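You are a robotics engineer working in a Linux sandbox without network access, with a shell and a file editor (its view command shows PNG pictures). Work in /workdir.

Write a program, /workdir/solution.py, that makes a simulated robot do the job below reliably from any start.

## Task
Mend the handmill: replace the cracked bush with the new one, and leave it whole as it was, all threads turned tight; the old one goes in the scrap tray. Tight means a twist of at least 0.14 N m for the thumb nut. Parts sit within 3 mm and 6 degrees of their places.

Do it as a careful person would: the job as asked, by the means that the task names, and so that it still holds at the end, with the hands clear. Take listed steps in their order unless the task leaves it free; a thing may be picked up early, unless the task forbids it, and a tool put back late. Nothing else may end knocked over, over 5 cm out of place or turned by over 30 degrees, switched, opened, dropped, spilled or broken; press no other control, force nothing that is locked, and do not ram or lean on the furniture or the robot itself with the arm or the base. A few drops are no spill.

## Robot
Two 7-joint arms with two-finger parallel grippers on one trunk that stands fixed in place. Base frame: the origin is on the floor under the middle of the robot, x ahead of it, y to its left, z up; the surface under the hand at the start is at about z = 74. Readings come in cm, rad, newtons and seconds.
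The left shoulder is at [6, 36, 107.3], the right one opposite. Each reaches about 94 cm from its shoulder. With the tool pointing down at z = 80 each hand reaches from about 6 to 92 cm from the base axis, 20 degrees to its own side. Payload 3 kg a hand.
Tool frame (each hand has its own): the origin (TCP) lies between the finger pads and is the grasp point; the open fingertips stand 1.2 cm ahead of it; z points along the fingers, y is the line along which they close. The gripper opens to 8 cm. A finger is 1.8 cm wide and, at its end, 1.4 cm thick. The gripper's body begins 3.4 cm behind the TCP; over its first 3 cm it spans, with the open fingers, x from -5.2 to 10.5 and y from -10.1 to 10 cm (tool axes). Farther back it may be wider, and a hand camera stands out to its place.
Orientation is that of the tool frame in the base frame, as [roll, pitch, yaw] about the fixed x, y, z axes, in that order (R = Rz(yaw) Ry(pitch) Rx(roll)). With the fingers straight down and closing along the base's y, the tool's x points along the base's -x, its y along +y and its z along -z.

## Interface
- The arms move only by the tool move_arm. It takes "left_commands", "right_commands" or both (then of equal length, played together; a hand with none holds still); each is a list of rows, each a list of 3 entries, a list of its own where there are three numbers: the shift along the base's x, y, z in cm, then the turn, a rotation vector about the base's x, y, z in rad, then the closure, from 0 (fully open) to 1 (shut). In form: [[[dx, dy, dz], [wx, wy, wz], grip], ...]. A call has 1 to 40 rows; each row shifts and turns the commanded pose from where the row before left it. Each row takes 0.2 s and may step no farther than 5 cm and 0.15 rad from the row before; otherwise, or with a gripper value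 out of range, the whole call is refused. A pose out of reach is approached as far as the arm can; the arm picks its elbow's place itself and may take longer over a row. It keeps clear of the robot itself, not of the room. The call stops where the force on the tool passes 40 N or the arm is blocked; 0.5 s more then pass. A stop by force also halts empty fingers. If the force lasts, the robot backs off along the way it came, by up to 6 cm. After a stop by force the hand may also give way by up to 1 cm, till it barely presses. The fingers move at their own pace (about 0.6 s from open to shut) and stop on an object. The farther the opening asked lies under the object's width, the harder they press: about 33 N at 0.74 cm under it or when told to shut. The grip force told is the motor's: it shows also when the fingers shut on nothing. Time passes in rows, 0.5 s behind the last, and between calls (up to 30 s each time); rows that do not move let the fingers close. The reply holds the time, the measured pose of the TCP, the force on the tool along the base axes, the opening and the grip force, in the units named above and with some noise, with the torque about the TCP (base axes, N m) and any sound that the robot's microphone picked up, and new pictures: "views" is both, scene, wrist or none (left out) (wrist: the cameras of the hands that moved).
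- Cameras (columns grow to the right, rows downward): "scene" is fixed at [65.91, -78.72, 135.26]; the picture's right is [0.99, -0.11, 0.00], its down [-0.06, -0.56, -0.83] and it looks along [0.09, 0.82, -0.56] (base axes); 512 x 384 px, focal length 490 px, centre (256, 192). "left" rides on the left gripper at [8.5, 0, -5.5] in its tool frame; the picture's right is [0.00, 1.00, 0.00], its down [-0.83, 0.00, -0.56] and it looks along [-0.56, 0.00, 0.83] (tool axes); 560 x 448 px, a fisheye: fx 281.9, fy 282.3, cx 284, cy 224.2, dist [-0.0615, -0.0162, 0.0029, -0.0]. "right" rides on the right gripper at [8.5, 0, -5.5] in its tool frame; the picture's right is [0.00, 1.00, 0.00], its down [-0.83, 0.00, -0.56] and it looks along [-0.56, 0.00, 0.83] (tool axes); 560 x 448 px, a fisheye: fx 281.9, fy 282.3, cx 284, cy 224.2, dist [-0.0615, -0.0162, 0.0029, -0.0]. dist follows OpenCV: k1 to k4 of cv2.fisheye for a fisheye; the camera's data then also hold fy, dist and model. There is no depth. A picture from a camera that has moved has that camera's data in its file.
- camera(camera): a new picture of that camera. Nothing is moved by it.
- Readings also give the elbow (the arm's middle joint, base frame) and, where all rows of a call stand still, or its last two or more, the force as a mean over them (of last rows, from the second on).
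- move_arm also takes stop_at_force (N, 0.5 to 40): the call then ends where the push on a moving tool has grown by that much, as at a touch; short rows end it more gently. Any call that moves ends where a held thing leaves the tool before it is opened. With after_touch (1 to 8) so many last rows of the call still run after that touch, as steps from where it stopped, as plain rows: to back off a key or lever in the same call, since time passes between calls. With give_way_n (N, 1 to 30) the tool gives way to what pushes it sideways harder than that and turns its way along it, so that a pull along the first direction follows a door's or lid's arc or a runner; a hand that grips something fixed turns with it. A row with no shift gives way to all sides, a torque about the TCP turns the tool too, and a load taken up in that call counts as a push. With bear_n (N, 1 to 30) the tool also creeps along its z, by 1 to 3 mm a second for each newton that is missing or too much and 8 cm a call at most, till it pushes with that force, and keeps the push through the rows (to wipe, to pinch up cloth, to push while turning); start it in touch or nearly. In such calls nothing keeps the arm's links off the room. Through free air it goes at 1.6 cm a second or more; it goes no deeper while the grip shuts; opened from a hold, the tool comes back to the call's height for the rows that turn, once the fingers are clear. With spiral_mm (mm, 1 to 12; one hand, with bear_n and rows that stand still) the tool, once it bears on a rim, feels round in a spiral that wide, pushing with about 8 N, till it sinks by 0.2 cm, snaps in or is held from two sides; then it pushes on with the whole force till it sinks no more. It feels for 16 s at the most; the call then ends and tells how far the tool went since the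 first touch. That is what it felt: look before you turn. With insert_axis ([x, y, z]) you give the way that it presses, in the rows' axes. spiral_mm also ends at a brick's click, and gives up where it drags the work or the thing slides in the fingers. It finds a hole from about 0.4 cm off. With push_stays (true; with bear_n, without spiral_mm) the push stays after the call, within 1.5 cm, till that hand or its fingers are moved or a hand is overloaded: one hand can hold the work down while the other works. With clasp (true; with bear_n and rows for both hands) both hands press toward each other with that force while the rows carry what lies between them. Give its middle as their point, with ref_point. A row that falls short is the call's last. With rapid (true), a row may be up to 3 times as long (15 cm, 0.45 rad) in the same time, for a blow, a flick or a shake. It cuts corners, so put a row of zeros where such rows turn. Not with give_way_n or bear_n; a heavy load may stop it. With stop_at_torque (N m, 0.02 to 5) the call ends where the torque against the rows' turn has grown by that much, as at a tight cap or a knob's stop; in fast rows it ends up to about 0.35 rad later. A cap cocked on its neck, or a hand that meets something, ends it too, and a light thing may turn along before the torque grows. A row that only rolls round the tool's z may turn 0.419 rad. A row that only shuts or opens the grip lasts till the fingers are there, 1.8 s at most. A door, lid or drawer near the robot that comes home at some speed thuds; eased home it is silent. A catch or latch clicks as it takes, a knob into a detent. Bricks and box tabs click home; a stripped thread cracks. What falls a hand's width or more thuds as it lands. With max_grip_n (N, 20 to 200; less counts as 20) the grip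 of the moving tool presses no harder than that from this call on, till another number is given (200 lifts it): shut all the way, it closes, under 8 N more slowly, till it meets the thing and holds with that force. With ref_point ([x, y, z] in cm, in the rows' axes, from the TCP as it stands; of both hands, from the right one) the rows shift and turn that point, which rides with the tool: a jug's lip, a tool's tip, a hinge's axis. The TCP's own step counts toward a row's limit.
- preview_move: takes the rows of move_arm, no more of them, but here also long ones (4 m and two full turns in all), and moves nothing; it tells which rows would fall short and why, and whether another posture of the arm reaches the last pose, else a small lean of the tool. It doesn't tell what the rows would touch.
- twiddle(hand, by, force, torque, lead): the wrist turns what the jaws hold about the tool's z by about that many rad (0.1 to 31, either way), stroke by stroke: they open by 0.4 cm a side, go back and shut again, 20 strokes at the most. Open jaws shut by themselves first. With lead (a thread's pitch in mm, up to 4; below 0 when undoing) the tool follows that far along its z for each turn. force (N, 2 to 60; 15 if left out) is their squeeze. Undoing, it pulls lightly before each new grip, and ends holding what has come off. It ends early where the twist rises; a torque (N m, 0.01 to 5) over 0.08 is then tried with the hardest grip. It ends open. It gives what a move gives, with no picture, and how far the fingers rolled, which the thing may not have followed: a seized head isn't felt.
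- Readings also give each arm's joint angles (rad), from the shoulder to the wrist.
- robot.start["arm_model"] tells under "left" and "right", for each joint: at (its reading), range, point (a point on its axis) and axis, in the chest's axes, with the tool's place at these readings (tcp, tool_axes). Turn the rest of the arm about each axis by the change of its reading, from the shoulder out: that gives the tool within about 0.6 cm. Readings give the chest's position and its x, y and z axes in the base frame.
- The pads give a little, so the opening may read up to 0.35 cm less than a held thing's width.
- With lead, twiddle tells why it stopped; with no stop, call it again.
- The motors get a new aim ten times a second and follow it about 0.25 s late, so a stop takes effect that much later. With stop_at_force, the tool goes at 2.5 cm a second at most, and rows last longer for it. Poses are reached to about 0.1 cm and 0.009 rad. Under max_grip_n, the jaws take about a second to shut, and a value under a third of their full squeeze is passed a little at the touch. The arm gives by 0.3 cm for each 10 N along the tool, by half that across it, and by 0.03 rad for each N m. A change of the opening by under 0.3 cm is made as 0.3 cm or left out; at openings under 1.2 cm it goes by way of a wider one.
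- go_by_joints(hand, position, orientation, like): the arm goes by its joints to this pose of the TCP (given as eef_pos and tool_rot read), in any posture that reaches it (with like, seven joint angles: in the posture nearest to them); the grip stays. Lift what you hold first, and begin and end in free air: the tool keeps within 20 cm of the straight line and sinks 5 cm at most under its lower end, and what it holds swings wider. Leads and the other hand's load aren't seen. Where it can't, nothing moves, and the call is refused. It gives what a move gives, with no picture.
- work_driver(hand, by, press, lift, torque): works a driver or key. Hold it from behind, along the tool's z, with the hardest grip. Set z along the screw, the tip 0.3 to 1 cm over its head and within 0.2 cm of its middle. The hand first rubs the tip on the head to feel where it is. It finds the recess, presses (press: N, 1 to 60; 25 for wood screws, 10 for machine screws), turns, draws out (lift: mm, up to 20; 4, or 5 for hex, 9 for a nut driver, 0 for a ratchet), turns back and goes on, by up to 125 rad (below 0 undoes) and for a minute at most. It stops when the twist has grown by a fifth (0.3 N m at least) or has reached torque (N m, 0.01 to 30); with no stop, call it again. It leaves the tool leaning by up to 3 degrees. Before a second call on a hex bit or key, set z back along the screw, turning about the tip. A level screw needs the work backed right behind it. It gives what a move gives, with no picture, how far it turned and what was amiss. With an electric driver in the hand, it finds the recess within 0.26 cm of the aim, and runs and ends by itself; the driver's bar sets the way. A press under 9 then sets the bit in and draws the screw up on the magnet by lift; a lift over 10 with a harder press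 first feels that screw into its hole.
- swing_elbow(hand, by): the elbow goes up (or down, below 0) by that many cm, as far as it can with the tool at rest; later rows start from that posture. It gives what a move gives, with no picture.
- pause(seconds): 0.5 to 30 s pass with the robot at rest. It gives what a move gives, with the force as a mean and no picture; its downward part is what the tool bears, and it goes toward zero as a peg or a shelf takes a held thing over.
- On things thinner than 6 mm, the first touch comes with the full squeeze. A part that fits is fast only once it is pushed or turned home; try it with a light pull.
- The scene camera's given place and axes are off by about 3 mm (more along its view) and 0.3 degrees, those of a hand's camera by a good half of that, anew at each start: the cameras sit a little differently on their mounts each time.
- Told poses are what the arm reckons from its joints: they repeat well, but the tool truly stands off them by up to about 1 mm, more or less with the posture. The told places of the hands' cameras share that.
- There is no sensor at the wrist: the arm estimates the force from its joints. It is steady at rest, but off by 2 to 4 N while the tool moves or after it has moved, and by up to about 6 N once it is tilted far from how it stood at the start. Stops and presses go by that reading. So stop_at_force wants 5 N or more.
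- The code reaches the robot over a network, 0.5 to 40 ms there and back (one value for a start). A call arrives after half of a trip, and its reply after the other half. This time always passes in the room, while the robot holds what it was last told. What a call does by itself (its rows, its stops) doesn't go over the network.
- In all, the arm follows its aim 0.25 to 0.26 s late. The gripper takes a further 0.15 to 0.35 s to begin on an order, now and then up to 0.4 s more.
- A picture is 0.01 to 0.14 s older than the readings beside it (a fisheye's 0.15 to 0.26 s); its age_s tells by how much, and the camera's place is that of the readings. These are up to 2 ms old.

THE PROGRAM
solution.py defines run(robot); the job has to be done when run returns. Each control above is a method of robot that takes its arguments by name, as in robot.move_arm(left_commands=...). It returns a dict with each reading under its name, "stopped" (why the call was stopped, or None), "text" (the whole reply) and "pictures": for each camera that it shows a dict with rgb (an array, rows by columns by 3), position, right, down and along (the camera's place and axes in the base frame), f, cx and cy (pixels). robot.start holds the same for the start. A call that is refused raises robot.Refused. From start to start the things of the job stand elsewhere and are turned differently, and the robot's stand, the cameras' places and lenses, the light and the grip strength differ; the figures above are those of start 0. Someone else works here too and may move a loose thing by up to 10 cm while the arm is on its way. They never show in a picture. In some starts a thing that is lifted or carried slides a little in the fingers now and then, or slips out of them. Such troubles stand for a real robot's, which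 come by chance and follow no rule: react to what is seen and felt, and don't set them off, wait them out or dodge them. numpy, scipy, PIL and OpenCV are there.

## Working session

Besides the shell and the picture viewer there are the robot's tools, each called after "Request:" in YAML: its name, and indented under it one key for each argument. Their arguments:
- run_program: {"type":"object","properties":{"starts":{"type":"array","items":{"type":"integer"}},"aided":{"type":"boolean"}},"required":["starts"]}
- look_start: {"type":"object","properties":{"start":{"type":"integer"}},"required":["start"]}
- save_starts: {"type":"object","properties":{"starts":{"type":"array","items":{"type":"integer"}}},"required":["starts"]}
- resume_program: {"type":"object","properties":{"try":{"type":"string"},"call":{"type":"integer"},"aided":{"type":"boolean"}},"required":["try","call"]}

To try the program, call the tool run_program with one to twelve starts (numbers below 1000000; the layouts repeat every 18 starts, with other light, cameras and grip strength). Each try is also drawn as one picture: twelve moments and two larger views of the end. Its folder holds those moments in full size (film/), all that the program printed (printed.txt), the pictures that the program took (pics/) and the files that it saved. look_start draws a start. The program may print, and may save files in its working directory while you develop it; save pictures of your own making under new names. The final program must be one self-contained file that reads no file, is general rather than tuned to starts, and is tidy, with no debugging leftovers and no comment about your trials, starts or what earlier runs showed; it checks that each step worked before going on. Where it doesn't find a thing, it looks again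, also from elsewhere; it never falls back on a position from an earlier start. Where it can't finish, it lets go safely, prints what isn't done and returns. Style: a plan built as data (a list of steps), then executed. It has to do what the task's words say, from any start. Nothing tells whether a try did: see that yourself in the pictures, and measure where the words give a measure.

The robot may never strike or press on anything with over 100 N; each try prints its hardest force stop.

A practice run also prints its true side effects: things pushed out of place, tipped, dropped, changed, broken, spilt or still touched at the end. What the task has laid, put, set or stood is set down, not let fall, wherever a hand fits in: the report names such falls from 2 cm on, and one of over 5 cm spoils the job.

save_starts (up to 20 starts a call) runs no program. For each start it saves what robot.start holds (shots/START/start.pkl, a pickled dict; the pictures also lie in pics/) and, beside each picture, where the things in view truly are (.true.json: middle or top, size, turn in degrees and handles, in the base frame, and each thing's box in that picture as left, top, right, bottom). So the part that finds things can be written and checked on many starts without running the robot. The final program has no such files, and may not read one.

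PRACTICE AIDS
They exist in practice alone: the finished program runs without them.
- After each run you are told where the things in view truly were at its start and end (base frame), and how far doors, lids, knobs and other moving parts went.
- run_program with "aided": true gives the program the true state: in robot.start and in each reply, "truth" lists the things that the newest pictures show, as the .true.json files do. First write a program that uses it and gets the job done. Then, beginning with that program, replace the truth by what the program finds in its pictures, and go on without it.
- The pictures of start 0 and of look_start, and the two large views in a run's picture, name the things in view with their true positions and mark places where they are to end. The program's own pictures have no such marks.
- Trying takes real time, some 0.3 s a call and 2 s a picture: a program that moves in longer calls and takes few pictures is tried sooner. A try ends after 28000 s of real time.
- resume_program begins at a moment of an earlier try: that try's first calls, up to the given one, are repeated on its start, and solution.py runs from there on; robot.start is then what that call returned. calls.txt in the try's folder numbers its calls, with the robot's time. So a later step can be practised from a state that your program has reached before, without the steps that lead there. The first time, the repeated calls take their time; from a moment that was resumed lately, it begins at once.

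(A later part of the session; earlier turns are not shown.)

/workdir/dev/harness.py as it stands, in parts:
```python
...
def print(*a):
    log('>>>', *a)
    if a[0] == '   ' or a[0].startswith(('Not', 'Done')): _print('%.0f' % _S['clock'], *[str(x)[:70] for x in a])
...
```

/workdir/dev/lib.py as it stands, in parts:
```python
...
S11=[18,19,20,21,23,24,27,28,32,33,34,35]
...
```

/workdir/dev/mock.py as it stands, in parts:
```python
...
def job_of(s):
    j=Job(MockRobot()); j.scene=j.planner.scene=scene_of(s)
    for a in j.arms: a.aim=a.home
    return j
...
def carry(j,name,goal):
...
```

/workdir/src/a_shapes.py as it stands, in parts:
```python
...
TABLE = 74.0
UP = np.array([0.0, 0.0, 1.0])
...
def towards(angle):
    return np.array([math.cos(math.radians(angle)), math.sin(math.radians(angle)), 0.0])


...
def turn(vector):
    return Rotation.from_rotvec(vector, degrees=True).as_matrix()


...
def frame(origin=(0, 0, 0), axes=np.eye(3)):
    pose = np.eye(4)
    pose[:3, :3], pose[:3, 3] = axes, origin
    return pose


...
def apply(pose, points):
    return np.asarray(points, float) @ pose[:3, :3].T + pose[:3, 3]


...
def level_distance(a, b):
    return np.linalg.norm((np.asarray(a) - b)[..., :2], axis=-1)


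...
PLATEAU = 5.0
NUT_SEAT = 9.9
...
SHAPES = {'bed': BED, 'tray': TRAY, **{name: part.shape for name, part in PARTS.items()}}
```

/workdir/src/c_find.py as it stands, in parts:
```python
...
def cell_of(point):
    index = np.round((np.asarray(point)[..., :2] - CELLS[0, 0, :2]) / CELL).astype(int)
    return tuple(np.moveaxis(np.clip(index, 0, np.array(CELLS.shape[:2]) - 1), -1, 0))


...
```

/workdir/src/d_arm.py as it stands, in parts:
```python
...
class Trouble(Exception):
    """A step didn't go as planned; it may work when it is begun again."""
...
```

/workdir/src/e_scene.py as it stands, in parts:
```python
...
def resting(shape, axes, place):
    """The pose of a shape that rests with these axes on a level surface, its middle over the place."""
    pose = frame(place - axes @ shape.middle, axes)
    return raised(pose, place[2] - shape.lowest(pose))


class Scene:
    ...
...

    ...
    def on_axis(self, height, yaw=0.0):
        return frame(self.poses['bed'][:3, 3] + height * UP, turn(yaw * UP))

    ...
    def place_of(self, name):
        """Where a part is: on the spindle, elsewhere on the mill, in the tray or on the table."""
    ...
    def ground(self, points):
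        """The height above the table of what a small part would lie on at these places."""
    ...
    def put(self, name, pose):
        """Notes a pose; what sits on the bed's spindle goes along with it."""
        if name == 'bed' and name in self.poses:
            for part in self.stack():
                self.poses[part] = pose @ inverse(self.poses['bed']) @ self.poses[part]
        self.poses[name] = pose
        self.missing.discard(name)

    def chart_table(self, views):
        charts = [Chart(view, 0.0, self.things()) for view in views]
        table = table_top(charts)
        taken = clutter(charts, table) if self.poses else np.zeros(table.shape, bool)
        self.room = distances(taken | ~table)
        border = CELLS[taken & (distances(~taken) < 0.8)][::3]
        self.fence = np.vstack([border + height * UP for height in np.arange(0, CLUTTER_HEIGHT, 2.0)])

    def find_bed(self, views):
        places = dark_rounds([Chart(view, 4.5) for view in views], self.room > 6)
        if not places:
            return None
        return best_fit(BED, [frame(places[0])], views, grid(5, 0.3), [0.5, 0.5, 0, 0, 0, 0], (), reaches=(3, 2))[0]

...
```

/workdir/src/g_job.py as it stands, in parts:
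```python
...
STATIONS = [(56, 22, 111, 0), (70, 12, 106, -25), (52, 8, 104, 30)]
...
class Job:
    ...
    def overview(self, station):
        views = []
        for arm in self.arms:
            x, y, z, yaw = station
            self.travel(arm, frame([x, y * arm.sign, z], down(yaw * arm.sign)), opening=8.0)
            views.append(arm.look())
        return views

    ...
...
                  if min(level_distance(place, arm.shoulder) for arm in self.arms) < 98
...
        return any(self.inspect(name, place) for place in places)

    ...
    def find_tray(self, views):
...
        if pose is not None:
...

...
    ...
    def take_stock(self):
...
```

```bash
("np.arange(-85, 66, 5)):","np.arange(-100, 101, 4)):"),
])
E
cat > src/g_job.py <<'E'


# ---------------------------------------------------------------- the work

STATIONS = [(56, 22, 111, 0), (70, 12, 106, -25), (52, 8, 104, 30)]
PROBES = sorted(grid(0.46, 0.15), key=lambda shift: math.hypot(shift[0], 1.3 * shift[1]))
TIGHT = 0.14
TRIES = 8


class Job:
    def __init__(self, robot):
        self.arms = [Arm(robot, 'left'), Arm(robot, 'right')]
        self.scene = Scene()
        self.planner = Planner(self.scene, self.arms)
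        self.load = None
        self.dropped = set()

    # moving

    def travel(self, arm, goal, opening=None):
        """Takes a hand to a pose through free air, with the other one out of its way."""
        for other in self.arms:
            if other is not arm and not np.allclose(other.aim, other.home, atol=0.1):
                self.fly(other, other.home, None)
        self.fly(arm, goal, opening)

    def fly(self, arm, goal, opening):
        load = self.load if self.load and self.load.arm is arm else None
        stopped = arm.follow(self.planner.route(arm, goal, load))
        self.check_load()
        if stopped:
            raise Trouble('the %s hand was stopped on its way: %s' % (arm.side, stopped))
        if opening is not None and opening != arm.opening:
            arm.set_fingers(opening)

    def hover(self, arm, tool, opening, name):
        """Brings the open hand above a part, after a look from above all things; returns a close picture."""
        height = max(HOVER, self.scene.top() + 3.0 - tool[2, 3])
        self.travel(arm, raised(tool, height), opening)
        view = arm.look()
        self.confirm_neighbours(view, name)
        if height > HOVER + 2.0:
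            arm.go(raised(tool, HOVER), step=2.5)
            view = arm.look()
        return view

    def come_down(self, arm, tool):
        """Brings the open hand down around a part, feeling its way for the last of it."""
        arm.go(raised(tool, arm.aim[2, 3] - tool[2, 3]))
        if arm.go(raised(tool, 4.5), step=1.5) or arm.go(tool, step=0.5, stop_at_force=10):
            arm.feel(4.0, force=20, step=0.5)
            raise Trouble('the %s hand met something on its way down' % arm.side)
        arm.settle(tool)

    # looking

    def overview(self, station):
        views = []
        for arm in self.arms:
            x, y, z, yaw = station
            self.travel(arm, frame([x, y * arm.sign, z], down(yaw * arm.sign)), opening=8.0)
            views.append(arm.look())
        return views

    def look_at(self, point, arms, count):
        """Up to so many pictures of a point from different sides."""
        views = []
        while len(views) < count:
            option = self.planner.lookout(point, arms, views) or self.planner.lookout(point, arms, views, apart=18.0)
            if option is None:
                break
            self.travel(*option, opening=8.0)
            views.append(option[0].look())
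        return views

    def cargo(self):
        return [Thing(SHAPES[self.load.name], self.load.arm.pose @ self.load.pose)] if self.load else []

    def lose(self, name):
        self.scene.missing.add(name)
        raise Trouble('the %s is not where it was' % name)

    def confirm(self, name, view):
        """Measures a thing anew where it is thought to be; returns how it has shifted."""
        before = self.scene.poses[name]
        pose, share = self.scene.measure(name, view, self.cargo())
        if share < GOOD_FIT:
            self.lose(name)
        self.scene.put(name, pose)
        return pose @ inverse(before)

    def confirm_neighbours(self, view, *but):
        """Makes sure that the things near the hand are still where they were."""
        scene = self.scene
        for name, pose in scene.poses.items():
            if name in but or name in scene.missing or (name in PARTS and scene.place_of(name) != 'table'):
                continue
            shown = len(outline(SHAPES[name], pose, view, [*scene.things(name), *self.cargo()])[0])
            if (level_distance(pose[:3, 3], view.hand.pose[:3, 3]) < 24 and shown > 0.6 * len(SHAPES[name].fixed_edges)
                    and scene.measure(name, view, self.cargo())[1] < 0.25):
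                self.lose(name)

    def inspect(self, name, place):
        """Looks closely at a place; returns whether the part was found there."""
        scene = self.scene
        views = self.look_at(place, self.arms, 2)
        if not views:
            return False
        near = [spot for spot in scene.spots(views, name, place) if level_distance(spot, place) < 5]
        pose, share = scene.identify(name, near[0] if near else place, views)
        if share < GOOD_FIT or not self.looks_like(name, pose, views):
            return False
        if standing(pose):
            foot = pose[:3, 3]
            on_axis = level_distance(foot, scene.poses['bed'][:3, 3]) < 0.6
            height = PARTS[name].seat if on_axis else scene.ground(foot) * (name != 'runner')
            if abs(foot[2] - TABLE - height) < 0.3:
                pose = frame([*foot[:2], TABLE + height], turn_onto(pose[:3, 2], UP) @ pose[:3, :3])
        scene.put(name, pose)
        return True

    @staticmethod
    def looks_like(name, pose, views):
        """Tells the dark cracked bush from the pale new one."""
        if SHAPES[name] is not BUSH:
            return True
        points = apply(pose, BUSH.middle + grid(0.9, 0.3))
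        bright = np.mean([np.median(tones(view.colours(view.project(points)))[:, 0]) - Chart(view, 0.0).table_tone[0]
                          for view in views])
        return (bright < -0.75) == (name == 'cracked bush')

    def find_part(self, name, views, near, tried):
        """Inspects the spots in the views that may be the part; returns whether it was found."""
        places = [place for place in self.scene.spots(views, name, near)
                  if min(level_distance(place, arm.shoulder) for arm in self.arms) < 98
                  and all(level_distance(place, other) > 2 for other in tried)][:3]
        tried += places
        return any(self.inspect(name, place) for place in places)

    def search(self, name):
        """Looks for a thing around the place it was last seen at, then all over the table."""
        scene, tried = self.scene, []
        last = np.array([*scene.poses[name][:2, 3], TABLE])
        ground = last + scene.ground(last) * UP
        for station in [None, *STATIONS]:
            views = self.overview(station) if station else self.look_at(ground + 10 * UP, self.arms, 2)
            if name in PARTS:
                found = views and (self.find_part(name, views, last, tried)
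                                   or (station is None and self.inspect(name, ground + 1.5 * UP)))
            else:
                found = views and (self.find_mill if name == 'bed' else self.find_tray)(views)
            if found:
                return
        raise Trouble('the %s is nowhere to be seen' % name)

    def find_tray(self, views):
        pose = self.scene.find_tray(views)
        if pose is not None:
            self.scene.put('tray', pose)
        return pose is not None

    def find_mill(self, views):
        """Finds the bed in the views and measures it from close by, with the runner if that is on it."""
        scene = self.scene
        pose = scene.find_bed(views)
        if pose is None:
            return False
        scene.put('bed', pose)
        scene.missing.add('bed')
        close = self.measure_bed(min(self.arms, key=lambda arm: level_distance(arm.shoulder, pose[:3, 3])))
        if close and 'runner' in scene.stack():
            runner, share = scene.turn_runner(scene.on_axis(PLATEAU), close, [0, 0, 0, 0, 0, 4])
            if share > GOOD_FIT:
                scene.put('runner', runner)
                scene.runner_yaw = heading(runner[:3, 0])
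        return bool(close)

    def measure_bed(self, arm):
        """Measures the bed from three sides, and with it how the hand's camera sits on its mount.

        Returns the pictures, or None if they don't show the bed.
        """
        scene, mount = self.scene, arm.mount.copy()
        views = self.look_at(scene.on_axis(12.5)[:3, 3], [arm], 3)
        others, doubt = scene.things('bed'), [0.4, 0.4, 0, 0, 0, 0]
        if not views:
            return None
        pose, _ = best_fit(BED, [scene.poses['bed']], views, grid(2.5, 0.2), doubt, others)
        pose, share = fit(BED, pose, views, doubt, others, mount_doubt=[0.15] * 6)
        if share < GOOD_FIT:
            arm.mount[:] = mount
            return None
        scene.put('bed', pose)
        arm.calibrated = True
        return views

    def calibrate(self, arm):
        if not self.measure_bed(arm):
            self.lose('bed')

    # holding

    def check_load(self):
        """Raises if the part that was held has left the fingers."""
        load = self.load
        if load and load.arm.gap < load.width - 0.7:
            self.load = None
            self.scene.poses[load.name] = load.arm.pose @ load.pose
            self.scene.missing.add(load.name)
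            self.dropped.add(load.name)
            raise Trouble('the %s slipped out of the fingers' % load.name)

    def measure_load(self):
        """Measures how the part sits in the fingers, where it may have slid; returns the picture."""
        arm, name = self.load.arm, self.load.name
        view = arm.look()
        self.check_load()
        pose, doubt = arm.pose @ self.load.pose, [0.3, 0.3, 0.3, 3, 3, 3 * (name == 'runner')]
        across = unit(np.cross(arm.pose[:3, 1], UP))
        slides = np.array([z * UP + x * across for z in np.arange(-3.0, 0.61, 0.12) for x in np.arange(-0.48, 0.49, 0.12)])
        best, share = best_fit(SHAPES[name], [pose], [view], slides, doubt, self.scene.things())
        if share < 0.7:
            pitched = [arm.pose @ frame(axes=turn([0, pitch, 0])) @ self.load.pose for pitch in range(-30, 31, 6)]
            other = best_fit(SHAPES[name], pitched, [view], slides, doubt, self.scene.things())
            best, share = other if other[1] > share + 0.05 else (best, share)
        if share > 0.45:
            self.load = self.load._replace(pose=inverse(arm.pose) @ best)
        return view

    def take_hold(self, arm, name, width):
        """Shuts the fingers on a part, which centres it between them."""
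        arm.set_fingers(0.0)
        if abs(arm.gap - width) > 0.55:
            arm.set_fingers(width + FINGER_PLAY)
            self.lose(name)
        pose = inverse(arm.pose) @ self.scene.poses.pop(name)
        pose[1, 3] -= apply(pose, PARTS[name].grip if name == 'runner' else SHAPES[name].middle)[1]
        self.load = Load(arm, name, pose, width)

    def pick(self, name, grip):
        scene, arm = self.scene, grip.arm
        scene.put(name, grip.pose)
        place = scene.place_of(name)
        view = self.hover(arm, grip.tool, grip.width + FINGER_PLAY, 'bed' if place == 'spindle' else name)
        shift = self.confirm('bed', view) if place == 'spindle' else self.confirm(name, view)
        if place == 'spindle' and name == 'runner':
            shift = self.confirm(name, view) @ shift
        self.come_down(arm, shift @ grip.tool)
        self.take_hold(arm, name, grip.width)
        if place in ('spindle', 'mill'):
            rise = SPINDLE_TIP + 0.5 - PARTS[name].seat - PARTS[name].mouth if place == 'spindle' else 2.5
            stuck = arm.feel(rise, force=25, step=0.5)
            self.check_load()
            if stuck:
                self.let_go()
                scene.missing.add(name)
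                raise Trouble('the %s is caught on the mill' % name)

    def let_go(self):
        """Opens the fingers where the part is."""
        arm, name, pose, width = self.load
        self.scene.put(name, arm.pose @ pose)
        arm.set_fingers(min(width + FINGER_PLAY, 8.0))
        self.load = None

    def lower(self, target):
        """Lowers the held part until it rests where it is meant to."""
        arm, shape = self.load.arm, SHAPES[self.load.name]
        tool = target @ inverse(self.load.pose)
        arm.go(raised(tool, arm.aim[2, 3] - tool[2, 3]), step=1.0)
        for _ in range(4):
            above = shape.lowest(arm.pose @ self.load.pose) - shape.lowest(target)
            touched = above > 1.7 and arm.feel(1.5 - above, step=0.5) or arm.feel(-min(above, 1.5) - 0.4)
            self.check_load()
            if touched and shape.lowest(arm.pose @ self.load.pose) - shape.lowest(target) > 0.3:
                self.measure_load()
            if touched and shape.lowest(arm.pose @ self.load.pose) - shape.lowest(target) < 0.4:
                return
        raise Trouble('the %s does not come to rest' % self.load.name)

    def slip_over_spindle(self, target):
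        """Lowers the held part onto the spindle; where it lands on the tip, tries again a little aside."""
        arm, part = self.load.arm, PARTS[self.load.name]
        start = SPINDLE_TIP + 0.5 - part.mouth - part.seat
        for probe in PROBES:
            tool = target @ inverse(self.load.pose)
            tool = raised(frame(turn((heading(tool[:3, 1]) - 90) * UP) @ probe) @ tool, start)
            arm.go(raised(tool, max(arm.aim[2, 3] - tool[2, 3], 0)), step=1.0)
            arm.go(tool, step=0.5, stop_at_force=7)
            self.check_load()
            arm.settle(tool, apply(self.load.pose, part.mouth * UP))
            above = start
            for force in (7.0, 13.0):
                arm.feel(-above - 0.15, force)
                self.check_load()
                self.measure_load()
                above = (arm.pose @ self.load.pose - target)[2, 3]
                if above < 0.25:
                    return
                if above > start - 0.9:
                    break
            arm.feel(start - above, force=25, step=0.5)
            self.check_load()
        raise Trouble('the %s does not go onto the spindle' % self.load.name)

    def put_down(self, goal, target):
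        scene, (arm, name, _, _) = self.scene, self.load
        rise = self.planner.rise(name, goal) if goal == 'spindle' else 4.0
        self.travel(arm, raised(target @ inverse(self.load.pose), 3.0 if name == 'thumb nut' else rise))
        view = self.measure_load()
        holder = {'spindle': 'bed', 'tray': 'tray'}.get(goal)
        if holder:
            target = self.confirm(holder, view) @ target
        self.confirm_neighbours(view, holder)
        (self.slip_over_spindle if goal == 'spindle' else self.lower)(target)
        self.let_go()
        self.dropped.discard(name)
        if lean(target) > 0.5:
            level = towards(heading(target[:3, 2])) if lean(target) > 45 else UP
            middle = apply(target, SHAPES[name].middle)
            target = resting(SHAPES[name], turn_onto(target[:3, 2], level) @ target[:3, :3],
                             np.array([*middle[:2], SHAPES[name].lowest(target)]))
        scene.put(name, target)
        if arm.go(raised(arm.aim, HOVER), step=1.5):
            raise Trouble('the %s hand was held back' % arm.side)
        self.confirm(name, arm.look())

    def unload(self, goals, slant=0.0):
        """Sets the held part down at the first of the goals that its hand can serve."""
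        for goal in goals:
            option = self.planner.setting(self.load, goal, slant, self.load.arm.pose[:3, 3])
            if option and (goal != 'spindle' or self.load.arm.calibrated):
                return self.put_down(goal, option[1])
        raise Trouble('there is no place to set the %s down' % self.load.name)

    # turning the nut

    def at_nut(self):
        """Brings a hand's open fingers around the nut; returns the hand and its pose there."""
        arm, tool = self.planner.wrench()
        if not arm.calibrated:
            self.calibrate(arm)
            arm, tool = self.planner.wrench()
        view = self.hover(arm, tool, NUT_OPENING + 0.6, 'bed')
        tool = self.confirm('bed', view) @ tool
        self.confirm('runner', view)
        self.come_down(arm, tool)
        return arm, arm.aim

    def strokes_between(self, height):
        """How many strokes the nut is away from this height on the thread."""
        return int(abs(self.scene.poses['thumb nut'][2, 3] - TABLE - height) / PITCH * 360 / STROKE)

    def strokes(self, arm, middle, sense, count, push=0.0):
        """Turns the nut by so many strokes, anticlockwise for sense 1, pushing it down by so much."""
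        swing = 20.5 if lean(middle) > 179.5 and not push else 8.0
        first, last = spun(middle, -sense * STROKE / 2), spun(middle, sense * STROKE / 2)
        poses, openings = [arm.aim], [arm.opening]
        for _ in range(count):
            back = [poses[-1], *arm.way(poses[-1], first, swing=swing if level_with(poses[-1], first) else 8.0)]
            forth = [first, raised(first, -push), *arm.way(raised(first, -push), raised(last, -push), swing=swing)]
            poses, openings = poses + back + forth, openings + [NUT_OPENING] * len(back) + [0.0] * len(forth)
        stopped = arm.follow(poses, openings)
        if stopped or (count > 0 and abs(arm.gap - PARTS['thumb nut'].width) > 0.4):
            arm.set_fingers(NUT_OPENING + 0.6)
            self.lose('thumb nut')

    @staticmethod
    def comes_off(arm):
        """Pulls lightly at the nut, and goes on lifting if it follows."""
        start, before = arm.aim, arm.pose[2, 3]
        arm.go(raised(start, 0.3), step=0.1)
        if arm.pose[2, 3] - before > 0.15 and not arm.feel(1.0, step=0.15):
            return True
        arm.go(start, step=0.2)
        return False

    @staticmethod
    def slow_stroke(arm, middle, opening):
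        """A tightening stroke in short steps; returns the gaps and the twists read after them."""
        arm.set_fingers(NUT_OPENING)
        arm.go(spun(middle, STROKE / 2))
        arm.set_fingers(opening)
        readings = []
        for angle in np.linspace(STROKE / 2, -STROKE / 2, 9)[1:]:
            arm.go(spun(middle, angle), swing=4.0)
            readings.append((arm.gap, arm.reading('ft_torque')[2]))
        return np.transpose(readings)

    def is_tight(self, arm, middle):
        """A tight nut stands while the pads ride over its knurl, and bears more than the twist asked."""
        gaps, twists = self.slow_stroke(arm, middle, 0.0)
        if (gaps - np.minimum.accumulate(gaps)).max() < 0.035:
            return False
        _, idle = self.slow_stroke(arm, middle, NUT_OPENING)
        return np.mean(twists - idle) > TIGHT

    def nut_height(self, arm):
        """Lets go of the nut and measures how far it stands above its seat."""
        scene = self.scene
        arm.set_fingers(NUT_OPENING + 0.6)
        arm.go(raised(arm.aim, HOVER), step=1.5)
        view = arm.look()
        self.confirm('bed', view)
        pose, share = best_fit(NUT, [scene.on_axis(NUT_SEAT)], [view], np.outer(np.arange(-0.3, 1.6, 0.1), UP),
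                               [0.02, 0.02, 0.3, 0, 0, 0], scene.things('thumb nut'))
        if share < GOOD_FIT:
            self.lose('thumb nut')
        scene.put('thumb nut', pose)
        return pose[2, 3] - TABLE - NUT_SEAT

    # the steps

    def take_stock(self):
        scene = self.scene
        for station in STATIONS:
            scene.forget()
            views = self.overview(station)
            scene.chart_table(views)
            scene.poses['bed'] = frame()
            for name, height in (('cracked bush', PLATEAU), ('runner', PLATEAU), ('thumb nut', NUT_SEAT)):
                scene.poses[name] = scene.on_axis(height)
            if self.find_mill(views) and scene.runner_yaw is not None and self.find_tray(views):
                scene.chart_table(views)
                if self.find_part('new bush', views, scene.poses['bed'][:3, 3], []):
                    return
        scene.forget()
        raise Trouble('the mill, the tray or the new bush is nowhere to be seen')

    def unscrew(self):
        name = 'thumb nut'
        if self.load or self.scene.place_of(name) != 'spindle':
            return
        arm, middle = self.at_nut()
        self.strokes(arm, middle, 1, self.strokes_between(THREAD_START) - 6)
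        for _ in range(16):
            self.strokes(arm, middle, 1, 3)
            held = inverse(arm.pose) @ self.scene.on_axis(THREAD_START)
            if self.comes_off(arm):
                del self.scene.poses[name]
                self.load = Load(arm, name, held, PARTS[name].width)
                return self.check_load()
        self.nut_height(arm)
        raise Trouble('the thumb nut does not come off')

    def has_arrived(self, name, goal):
        scene = self.scene
        if self.load or scene.place_of(name) != goal:
            return False
        pose = scene.poses[name]
        if goal == 'tray':
            return name not in self.dropped
        if goal == 'spindle':
            askew = name == 'runner' and abs(wrap(heading(pose[:3, 0]) - scene.runner_yaw)) > 5
            return standing(pose) and pose[2, 3] - TABLE < PARTS[name].seat + 0.3 and not askew
        return standing(pose)

    def bring(self, name, goal):
        """Takes a part to the goal: by way of the table where it must be stood up or change hands."""
        scene, planner = self.scene, self.planner
        slant = 0.0
        for _ in range(6):
            if self.has_arrived(name, goal):
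                return
            stages = [goal, 'middle', 'table']
            if not self.load:
                slant = lean(scene.poses[name])
                if goal == 'spindle' and slant > 35:
                    stages = ['table']
                stage, grip = next(((stage, grip) for stage in stages if (grip := planner.transfer(name, stage))),
                                   (None, None))
                if grip is None and scene.place_of(name) == goal == 'tray':
                    return
                if grip is None:
                    raise Trouble('no hand can take the %s' % name)
                if 'spindle' in (stage, scene.place_of(name)) and not grip.arm.calibrated:
                    self.calibrate(grip.arm)
                    continue
                self.pick(name, grip)
                stages = stages[stages.index(stage):]
            self.unload(stages, slant)
        raise Trouble('the %s does not stay where it is put' % name)

    def screw_tight(self):
        self.bring('thumb nut', 'spindle')
        arm, middle = self.at_nut()
        self.strokes(arm, middle, -1, 3, push=0.12)
        self.strokes(arm, middle, -1, self.strokes_between(NUT_SEAT) - 7)
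        for _ in range(10):
            if self.is_tight(arm, middle):
                break
            self.strokes(arm, middle, -1, 2)
        else:
            self.nut_height(arm)
            raise Trouble('the thumb nut does not get tight')
        if self.nut_height(arm) > 0.25:
            raise Trouble('the thumb nut is tight above its seat')

    def withdraw(self):
        for arm in self.arms:
            self.fly(arm, arm.home, opening=8.0)

    # getting over troubles

    def recover(self):
        """Finds again what has been lost, with both hands free."""
        if self.scene.missing and self.load:
            self.unload(['table'])
        for name in SHAPES:
            if name in self.scene.missing and name in self.scene.poses:
                self.search(name)

    def attempt(self, action, arguments):
        for _ in range(TRIES):
            try:
                self.recover()
                action(self, *arguments)
                return True
            except Trouble as trouble:
                print('   ', trouble)
        return False

    def give_up(self):
        for way_out in (lambda: self.load and self.unload(['table']), lambda: self.load and self.let_go(), self.withdraw):
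            try:
                way_out()
            except Trouble as trouble:
                print('   ', trouble)


PLAN = [
    ('find the mill, the tray and the new bush', Job.take_stock),
    ('unscrew the thumb nut', Job.unscrew),
    ('lay the thumb nut aside', Job.bring, 'thumb nut', 'table'),
    ('lift off the runner', Job.bring, 'runner', 'table'),
    ('put the cracked bush in the scrap tray', Job.bring, 'cracked bush', 'tray'),
    ('put the new bush on the spindle', Job.bring, 'new bush', 'spindle'),
    ('put the runner back', Job.bring, 'runner', 'spindle'),
    ('put the thumb nut back and turn it tight', Job.screw_tight),
    ('take the hands away', Job.withdraw),
]


def run(robot):
    job = Job(robot)
    for index, (title, action, *arguments) in enumerate(PLAN):
        print(title)
        if not job.attempt(action, arguments):
            job.give_up()
            print('Not done:', '; '.join(step[0] for step in PLAN[index:]))
            return
    print('Done: the handmill is mended.')
E
python3 - <<'E'
def sub(p, pairs):
    s=open(p).read()
    for a,b in pairs:
        assert s.count(a)==1, (p,a[:60],s.count(a))
        s=s.replace(a,b)
    open(p,'w').write(s)
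sub('/workdir/src/g_job.py',[
("""        swing = 20.5 if lean(middle) > 179.5 and not push else 8.0
        first, last = spun(middle, -sense * STROKE / 2), spun(middle, sense * STROKE / 2)
        poses, openings = [arm.aim], [arm.opening]
        for _ in range(count):
            back = [poses[-1], *arm.way(poses[-1], first, swing=swing if level_with(poses[-1], first) else 8.0)]
            forth = [first, raised(first, -push), *arm.way(raised(first, -push), raised(last, -push), swing=swing)]
            poses, openings = poses + back + forth, openings + [NUT_OPENING] * len(back) + [0.0] * len(forth)
        stopped = arm.follow(poses, openings)
        if stopped or (count > 0 and abs(arm.gap - PARTS['thumb nut'].width) > 0.4):
            arm.set_fingers(NUT_OPENING + 0.6)
            self.lose('thumb nut')
""","""        swing = 20.5 if lean(middle) > 179.5 and not push else 8.0
        first, last = spun(middle, -sense * STROKE / 2), spun(middle, sense * STROKE / 2)
        pushed = [raised(first, -push)] if push else []
        forth = [first, *pushed, *arm.way(raised(first, -push), raised(last, -push), swing=swing)]
        back = [forth[-1], *arm.way(forth[-1], first, swing=swing)]
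        for done in range(0, count, 4):
            poses = [arm.aim, *arm.way(arm.aim, first), *forth]
            openings = [NUT_OPENING] * (len(poses) - len(forth)) + [0.0] * len(forth)
            more = min(count - done, 4) - 1
            openings += ([NUT_OPENING] * len(back) + [0.0] * len(forth)) * more
            if arm.follow(poses + (back + forth) * more, openings) or abs(arm.gap - PARTS['thumb nut'].width) > 0.4:
                arm.set_fingers(NUT_OPENING + 0.6)
                self.lose('thumb nut')
""")])
sub('/workdir/src/e_scene.py',[
("""    def __init__(self):
        self.poses, self.missing = {}, set()
        self.room = np.zeros(CELLS.shape[:2])
        self.fence = np.zeros((0, 3))
        self.runner_yaw = None
""","""    def __init__(self):
        self.poses, self.missing, self.runner_yaw = {}, set(), None
        self.room = np.zeros(CELLS.shape[:2])
        self.fence = np.zeros((0, 3))

    def forget(self):
        self.poses, self.missing, self.runner_yaw = {}, set(), None
""")])
E
sed -i 's/    for a in j.arms: a.aim=a.home\n    return j$//' dev/mock.py
python3 - <<'E'
s=open('/workdir/dev/mock.py').read()
s=s.replace("        src=sc.place_of(name)\n","        sc.put(name,grip.pose); src=sc.place_of(name)\n")
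s=s.replace("        a.aim=raised(end@inverse(load.pose),HOVER); sc.put(name,end)\n","""        a.aim=raised(end@inverse(load.pose),HOVER); ln=lean(end); target=end
        if lean(target) > 0.5:
            level = towards(heading(target[:3, 2])) if lean(target) > 45 else UP
            if name=='thumb nut' and lean(target)>45: level=unit(level*0.829+UP*0.559)
            middle = apply(target, SHAPES[name].middle)
            target = resting(SHAPES[name], turn_onto(target[:3, 2], level) @ target[:3, :3], np.array([*middle[:2], SHAPES[name].lowest(target)]))
        sc.put(name,target)
""").replace("lean(end),tl(a.aim)[-18:]","ln,tl(a.aim).split(']')[1]")
open('/workdir/dev/mock.py','w').write(s)
E
(python3 tmp/p1.py 18 21 23 > tmp/o1.txt 2>&1 & python3 tmp/p1.py 33 34 35 > tmp/o2.txt 2>&1; wait); cat tmp/o1.txt tmp/o2.txt | sed 's/  */ /g'
```

```text
18 bed [ 78.9 -14.7] yaw 114.0 bush [ 72.4 -31.6] tray [89. 16.6]
 wrench right [ 78.9 -14.7 86.25] yaw 114 slant 0 0.5s
 thumb nut->table right [ 78.9 -14.7 85.45] yaw -30 slant 0 | end [66. 3.] lean 0 yaw 33 slant 0 rows 17 15 top 93 t 0.8+0.5
 runner->table right [ 77.19 -10.86 87.2 ] yaw 30 slant 0 | end [ 60. -15.] lean 0 yaw 21 slant 0 rows 12 13 top 96 t 0.7+0.6
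 cracked bush->tray left [ 78.9 -14.7 82.2] yaw 150 slant 36 | end [89. 16.6] lean 0 yaw -148 slant 36 rows 33 18 top 90 t 9.6+0.3
 new bush->spindle right [ 72.4 -31.6 77.2] yaw 0 slant 0 | end [ 78.9 -14.7] lean 0 yaw 16 slant 0 rows 16 13 top 90 t 0.6+0.2
 runner->spindle right [ 58.9 -10.95 82.2 ] yaw 15 slant 0 | end [ 78.9 -14.7] lean 0 yaw 24 slant 0 rows 10 14 top 96 t 0.9+0.4
 thumb nut->spindle right [66. 3. 75.55] yaw 30 slant 0 | end [ 78.9 -14.7] lean 0 yaw -29 slant 0 rows 12 16 top 93 t 0.7+0.7
21 bed [80. -6.7] yaw 113.0 bush [ 79.9 -29.2] tray [86.1 17.4]
 wrench right [80. -6.7 86.25] yaw 113 slant 0 0.5s
 thumb nut->table right [80. -6.7 85.45] yaw -30 slant 0 | end [ 58. -11.] lean 0 yaw 26 slant 0 rows 19 15 top 93 t 1.0+0.5
 runner->table right [78.36 -2.83 87.2 ] yaw 30 slant 0 | end [60. 11.] lean 0 yaw 41 slant 0 rows 13 16 top 96 t 0.9+0.7
 cracked bush->tray left [80. -6.7 82.2] yaw -30 slant 20cd | end [86.1 17.4] lean 0 yaw -13 slant 20cd rows 21 15 top 90 t 4.4+0.2
 new bush->spindle right [ 79.9 -29.2 77.2] yaw 0 slant 0 | end [80. -6.7] lean 0 yaw 22 slant 0 rows 18 15 top 91 t 0.5+0.2
 runner->spindle right [57.65 14.48 82.2 ] yaw 30 slant 0 | end [80. -6.7] lean 0 yaw 19 slant 0 rows 12 17 top 96 t 0.8+0.3
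 thumb nut->spindle right [ 58. -11. 75.55] yaw 30 slant 0 | end [80. -6.7] lean 0 yaw -38 slant 0 rows 13 16 top 93 t 0.6+0.5
23 bed [64.3 5.1] yaw 54.0 bush [80.7 4.8] tray [78. 24.3]
 wrench left [64.3 5.1 86.25] yaw 49 slant 0 0.5s
 thumb nut->table left [64.3 5.1 85.45] yaw -90 slant 0 | end [62. 35.] lean 0 yaw -1 slant 0 rows 17 18 top 93 t 1.2+0.5
 runner->table left [66.77 8.5 87.2 ] yaw -30 slant 0 | end [ 62. -15.] lean 0 yaw -42 slant 0 rows 14 14 top 96 t 1.1+0.6
 cracked bush->tray left [64.3 5.1 82.2] yaw -30 slant 0 | end [78. 24.3] lean 0 yaw -9 slant 0 rows 9 14 top 90 t 0.6+0.1
 new bush->spindle left [80.7 4.8 77.2] yaw -30 slant 8cd | end [64.3 5.1] lean 0 yaw -28 slant 8cd rows 10 13 top 90 t 0.3+0.2
 runner->spindle left [ 65.14 -12.21 82.2 ] yaw -45 slant 0 | end [64.3 5.1] lean 0 yaw -33 slant 0 rows 9 14 top 96 t 0.5+0.2
 thumb nut->spindle left [62. 35. 75.55] yaw 0 slant 0 | end [64.3 5.1] lean 0 yaw 17 slant 0 rows 14 18 top 93 t 0.5+0.5
33 bed [ 82.9 -12.2] yaw 27.0 bush [ 60. -13.4] tray [71.8 14.1]
 wrench right [ 82.9 -12.2 86.25] yaw 27 slant 4cd 0.5s
 thumb nut->table right [ 82.9 -12.2 85.45] yaw 15 slant 4cd | end [ 68. -29.] lean 0 yaw 6 slant 4cd rows 18 14 top 89 t 0.8+0.4
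 runner->table right [ 86.64 -10.29 87.2 ] yaw -180 slant 16 | end [ 78. -45.] lean 0 yaw -7 slant 16 rows 30 30 top 96 t 0.7+1.6
 cracked bush->tray right [ 82.9 -12.2 82.2] yaw 15 slant 8cd | end [71.97 12.11] lean 0 yaw 36 slant 8cd rows 13 16 top 90 t 0.8+0.2
 new bush->spindle right [ 60. -13.4 77.2] yaw 30 slant 4cd | end [ 82.9 -12.2] lean 0 yaw 17 slant 4cd rows 13 15 top 91 t 1.0+0.3
 runner->spindle right [ 74.05 -46.43 82.2 ] yaw -7 slant 16 | end [ 82.9 -12.2] lean 0 yaw 180 slant 16 rows 13 29 top 96 t 2.2+0.4
 thumb nut->spindle right [ 68. -29. 75.55] yaw 6 slant 4cd | end [ 82.9 -12.2] lean 0 yaw 17 slant 4cd rows 30 16 top 93 t 0.7+1.0
34 bed [76.4 -4. ] yaw 76.0 bush [ 91.6 -25.6] tray [64.8 16.1]
 wrench right [76.4 -4. 86.25] yaw 76 slant 0 0.5s
 thumb nut->table right [76.4 -4. 85.6] yaw 45 slant 0 | end [ 58. -17.] lean 0 yaw 20 slant 0 rows 19 15 top 90 t 1.6+0.3
 runner->table right [77.42 0.08 87.2 ] yaw -15 slant 4cd | end [ 72. -31.] lean 0 yaw 4 slant 4cd rows 14 17 top 96 t 0.7+0.6
 cracked bush->tray right [76.4 -4. 82.2] yaw 30 slant 0 | end [64.8 16.1] lean 0 yaw 42 slant 0 rows 10 14 top 90 t 0.6+0.1
 new bush->spindle right [ 91.6 -25.6 77.2] yaw 165 slant 28 | end [76.4 -4. ] lean 0 yaw -66 slant 28 rows 22 35 top 91 t 0.4+1.5
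 runner->spindle right [ 71.61 -26.82 82.2 ] yaw 4 slant 4cd | end [76.4 -4. ] lean 0 yaw -15 slant 4cd rows 15 17 top 96 t 0.8+0.3
 thumb nut->spindle right [ 58. -17. 75.55] yaw 15 slant 0 | end [76.4 -4. ] lean 0 yaw 39 slant 0 rows 14 16 top 93 t 0.7+0.5
35 bed [ 68.4 -20.6] yaw 66.0 bush [ 57.4 -36.8] tray [77.5 7.8]
 wrench right [ 68.4 -20.6 86.25] yaw 66 slant 0 0.6s
 thumb nut->table right [ 68.4 -20.6 85.6] yaw 30 slant 0 | end [58. -1.] lean 0 yaw 34 slant 0 rows 15 15 top 93 t 1.8+0.6
 runner->table right [ 70.11 -16.76 87.2 ] yaw -30 slant 0 | end [ 70. -51.] lean 0 yaw -13 slant 0 rows 15 18 top 96 t 0.8+0.6
 cracked bush->tray right [ 68.4 -20.6 82.2] yaw 15 slant 12 | end [77.36 5.8 ] lean 0 yaw -135 slant 12 rows 11 33 top 90 t 2.6+0.3
 new bush->spindle right [ 57.4 -36.8 77.2] yaw 0 slant 0 | end [ 68.4 -20.6] lean 0 yaw 14 slant 0 rows 36 14 top 90 t 0.4+0.9
 runner->spindle right [ 70.53 -46.83 82.2 ] yaw 0 slant 0 | end [ 68.4 -20.6] lean 0 yaw -17 slant 0 rows 11 18 top 96 t 0.4+0.2
 thumb nut->spindle right [58. -1. 75.55] yaw 30 slant 0 | end [ 68.4 -20.6] lean 0 yaw 29 slant 0 rows 13 16 top 93 t 0.9+0.8
```

```bash
cd /workdir && python3 - <<'E'
def cut(p, a, b, new):
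    s=open(p).read(); i=s.index(a); j=s.index(b,i) if b else len(s); open(p,'w').write(s[:i]+new+s[j:])
cut('src/g_job.py','    def take_stock','    def unscrew','''    def take_stock(self):
        scene = self.scene
        for station in STATIONS:
            scene.forget()
            views = self.overview(station)
            scene.chart_table(views)
            bed = scene.find_bed(views)
            if bed is None or not self.find_tray(views):
                continue
            scene.put('bed', bed)
            for name, height in (('cracked bush', PLATEAU), ('runner', PLATEAU), ('thumb nut', NUT_SEAT)):
                scene.put(name, scene.on_axis(height))
            scene.chart_table(views)
            if self.find_mill(views) and scene.runner_yaw is not None and self.find_part('new bush', views, bed[:3, 3], []):
                return
        scene.forget()
        raise Trouble('the mill, the tray or the new bush is nowhere to be seen')

''')
E
cat > tmp/p3.py <<'E'
exec(open('/workdir/dev/mock.py').read())
rng=np.random.default_rng(int(sys.argv[1]))
for k in range(int(sys.argv[2])):
    s=rng.choice(S11); j=job_of(s); sc,pl=j.scene,j.planner
    min(j.arms, key=lambda arm: level_distance(arm.shoulder, sc.poses['bed'][:3, 3])).calibrated=True
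    import io,contextlib
    kind=sys.argv[3]
    if kind=='bush':
        with contextlib.redirect_stdout(io.StringIO()):
            for n,g in [('thumb nut','table'),('runner','table')]: carry(j,n,g)
        sc.poses['cracked bush']=frame(apply(sc.poses['tray'],[0,0,.4])); name='new bush'; slant=90
    else: name='thumb nut'; slant=rng.choice([56,90,180])
    while True:
        r=rng.choice([7,7,11,12,15,20]); a=rng.uniform(0,360); p=sc.poses['bed'][:3,3]+r*towards(a)
        if sc.room[cell_of(p)]>4 and all(level_distance(p,sc.poses[o][:3,3])>SHAPES[o].solids[0].half[0]+3 for o in sc.poses if o not in (name,'bed') and sc.place_of(o)=='table' or o=='tray' if o!='bed') : break
    yaw=rng.uniform(0,360) if r>9 else a+90
    p[2]=TABLE+sc.ground(p)
    sc.poses[name]=resting(SHAPES[name],turn(yaw*UP)@turn([0,slant,0]),p)
    print(s,name,'r',r,'at',p[:2].round(0),'slant',slant,'yaw %.0f'%yaw)
    try: carry(j,name,'spindle')
    except Trouble as e: print('   TROUBLE',e)
E
(python3 tmp/p3.py 1 7 bush > tmp/o1.txt 2>&1 & python3 tmp/p3.py 2 7 nut > tmp/o2.txt 2>&1; wait); cat tmp/o1.txt tmp/o2.txt | sed 's/  */ /g; s/rows.*top...//; s/new bush\|thumb nut//'
```

```text
24  r 7 at [78. -2.] slant 90 yaw 432
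 ->table right [77.69 -3.08 80.64] yaw 72 slant 52cd | end [ 76. -23.] lean 0 yaw -64 slant 38  t 4.9+0.7
 ->spindle right [ 76. -23. 77.2] yaw 11 slant 0 | end [71.3 -0.1] lean 0 yaw 29 slant 0  t 0.5+0.5
19  r 7 at [75. -9.] slant 90 yaw 242
 ->table right [74.43 -9.37 80.64] yaw 62 slant 52cd | end [58. -9.] lean 0 yaw 27 slant 38  t 2.2+0.6
 ->spindle right [58. -9. 77.2] yaw 27 slant 0 | end [ 81. -11.9] lean 0 yaw 18 slant 0  t 0.7+0.3
21  r 7 at [74. -3.] slant 90 yaw 237
 ->table right [73.68 -3.59 80.64] yaw 57 slant 52cd | end [ 66. -25.] lean 0 yaw 10 slant 38  t 3.4+0.6
 ->spindle right [ 66. -25. 77.2] yaw 10 slant 0 | end [80. -6.7] lean 0 yaw 22 slant 0  t 0.6+0.3
33  r 12 at [ 95. -10.] slant 90 yaw 271
 NO GRIP  spindle 0.1s
27  r 12 at [ 78. -23.] slant 90 yaw 109
 ->table right [ 78.73 -23.71 75.54] yaw 109 slant 0 | end [ 73.79 -41.14] lean 90 yaw -4 slant 0  t 2.0+0.6
 ->table right [ 71.2 -40.94 75.69] yaw -4 slant 28cd | end [ 72.11 -41.23] lean 8 yaw -64 slant 54  t 0.9+0.3
 ->spindle right [ 72. -41. 77.2] yaw -1 slant 0 | end [ 75.6 -11.3] lean 0 yaw 20 slant 0  t 0.5+0.4
19  r 11 at [88. -4.] slant 90 yaw 145
 NO GRIP  spindle 0.1s
34  r 7 at [76. 3.] slant 90 yaw 184
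 ->table right [75.06 2.92 80.64] yaw 4 slant 28cd | end [56.04 -0.75] lean 8 yaw 80 slant 54  t 1.4+0.4
 ->spindle right [56. -1. 77.2] yaw 34 slant 0 | end [76.4 -4. ] lean 0 yaw 24 slant 0  t 0.7+0.3
34  r 7 at [ 79. -10.] slant 56 yaw 383
 NO GRIP  spindle 4.6s
21  r 7 at [ 74. -11.] slant 90 yaw 306
 ->table right [ 74.34 -10.82 80.23] yaw 36 slant 0 | end [ 61.1 -16.1] lean 90 yaw -51 slant 0  t 3.0+0.4
 ->table left [ 60. -17. 75.73] yaw -141 slant 30 | end [ 57.86 -12.86] lean 8 yaw -43 slant 18cd  t 1.0+0.5
 ->spindle right [ 58. -13. 75.55] yaw 17 slant 0 | end [80. -6.7] lean 0 yaw -38 slant 0  t 0.9+0.4
33  r 7 at [82. -5.] slant 180 yaw 189
 NO GRIP  spindle 3.5s
20  r 7 at [ 74. -13.] slant 90 yaw 144
 NO GRIP  spindle 4.3s
27  r 11 at [ 70. -21.] slant 180 yaw 152
 NO GRIP  spindle 3.9s
20  r 20 at [ 62. -37.] slant 90 yaw 141
 ->table right [ 61.93 -36.86 75.88] yaw -39 slant 24cd | end [ 60.39 -39.02] lean 16 yaw -3 slant 50  t 0.8+0.2
 ->spindle right [ 60. -39. 75.55] yaw -3 slant 0 | end [ 70.1 -18.6] lean 0 yaw 15 slant 0  t 0.5+0.4
35  r 7 at [ 64. -15.] slant 56 yaw 215
 NO GRIP  spindle 6.4s
```

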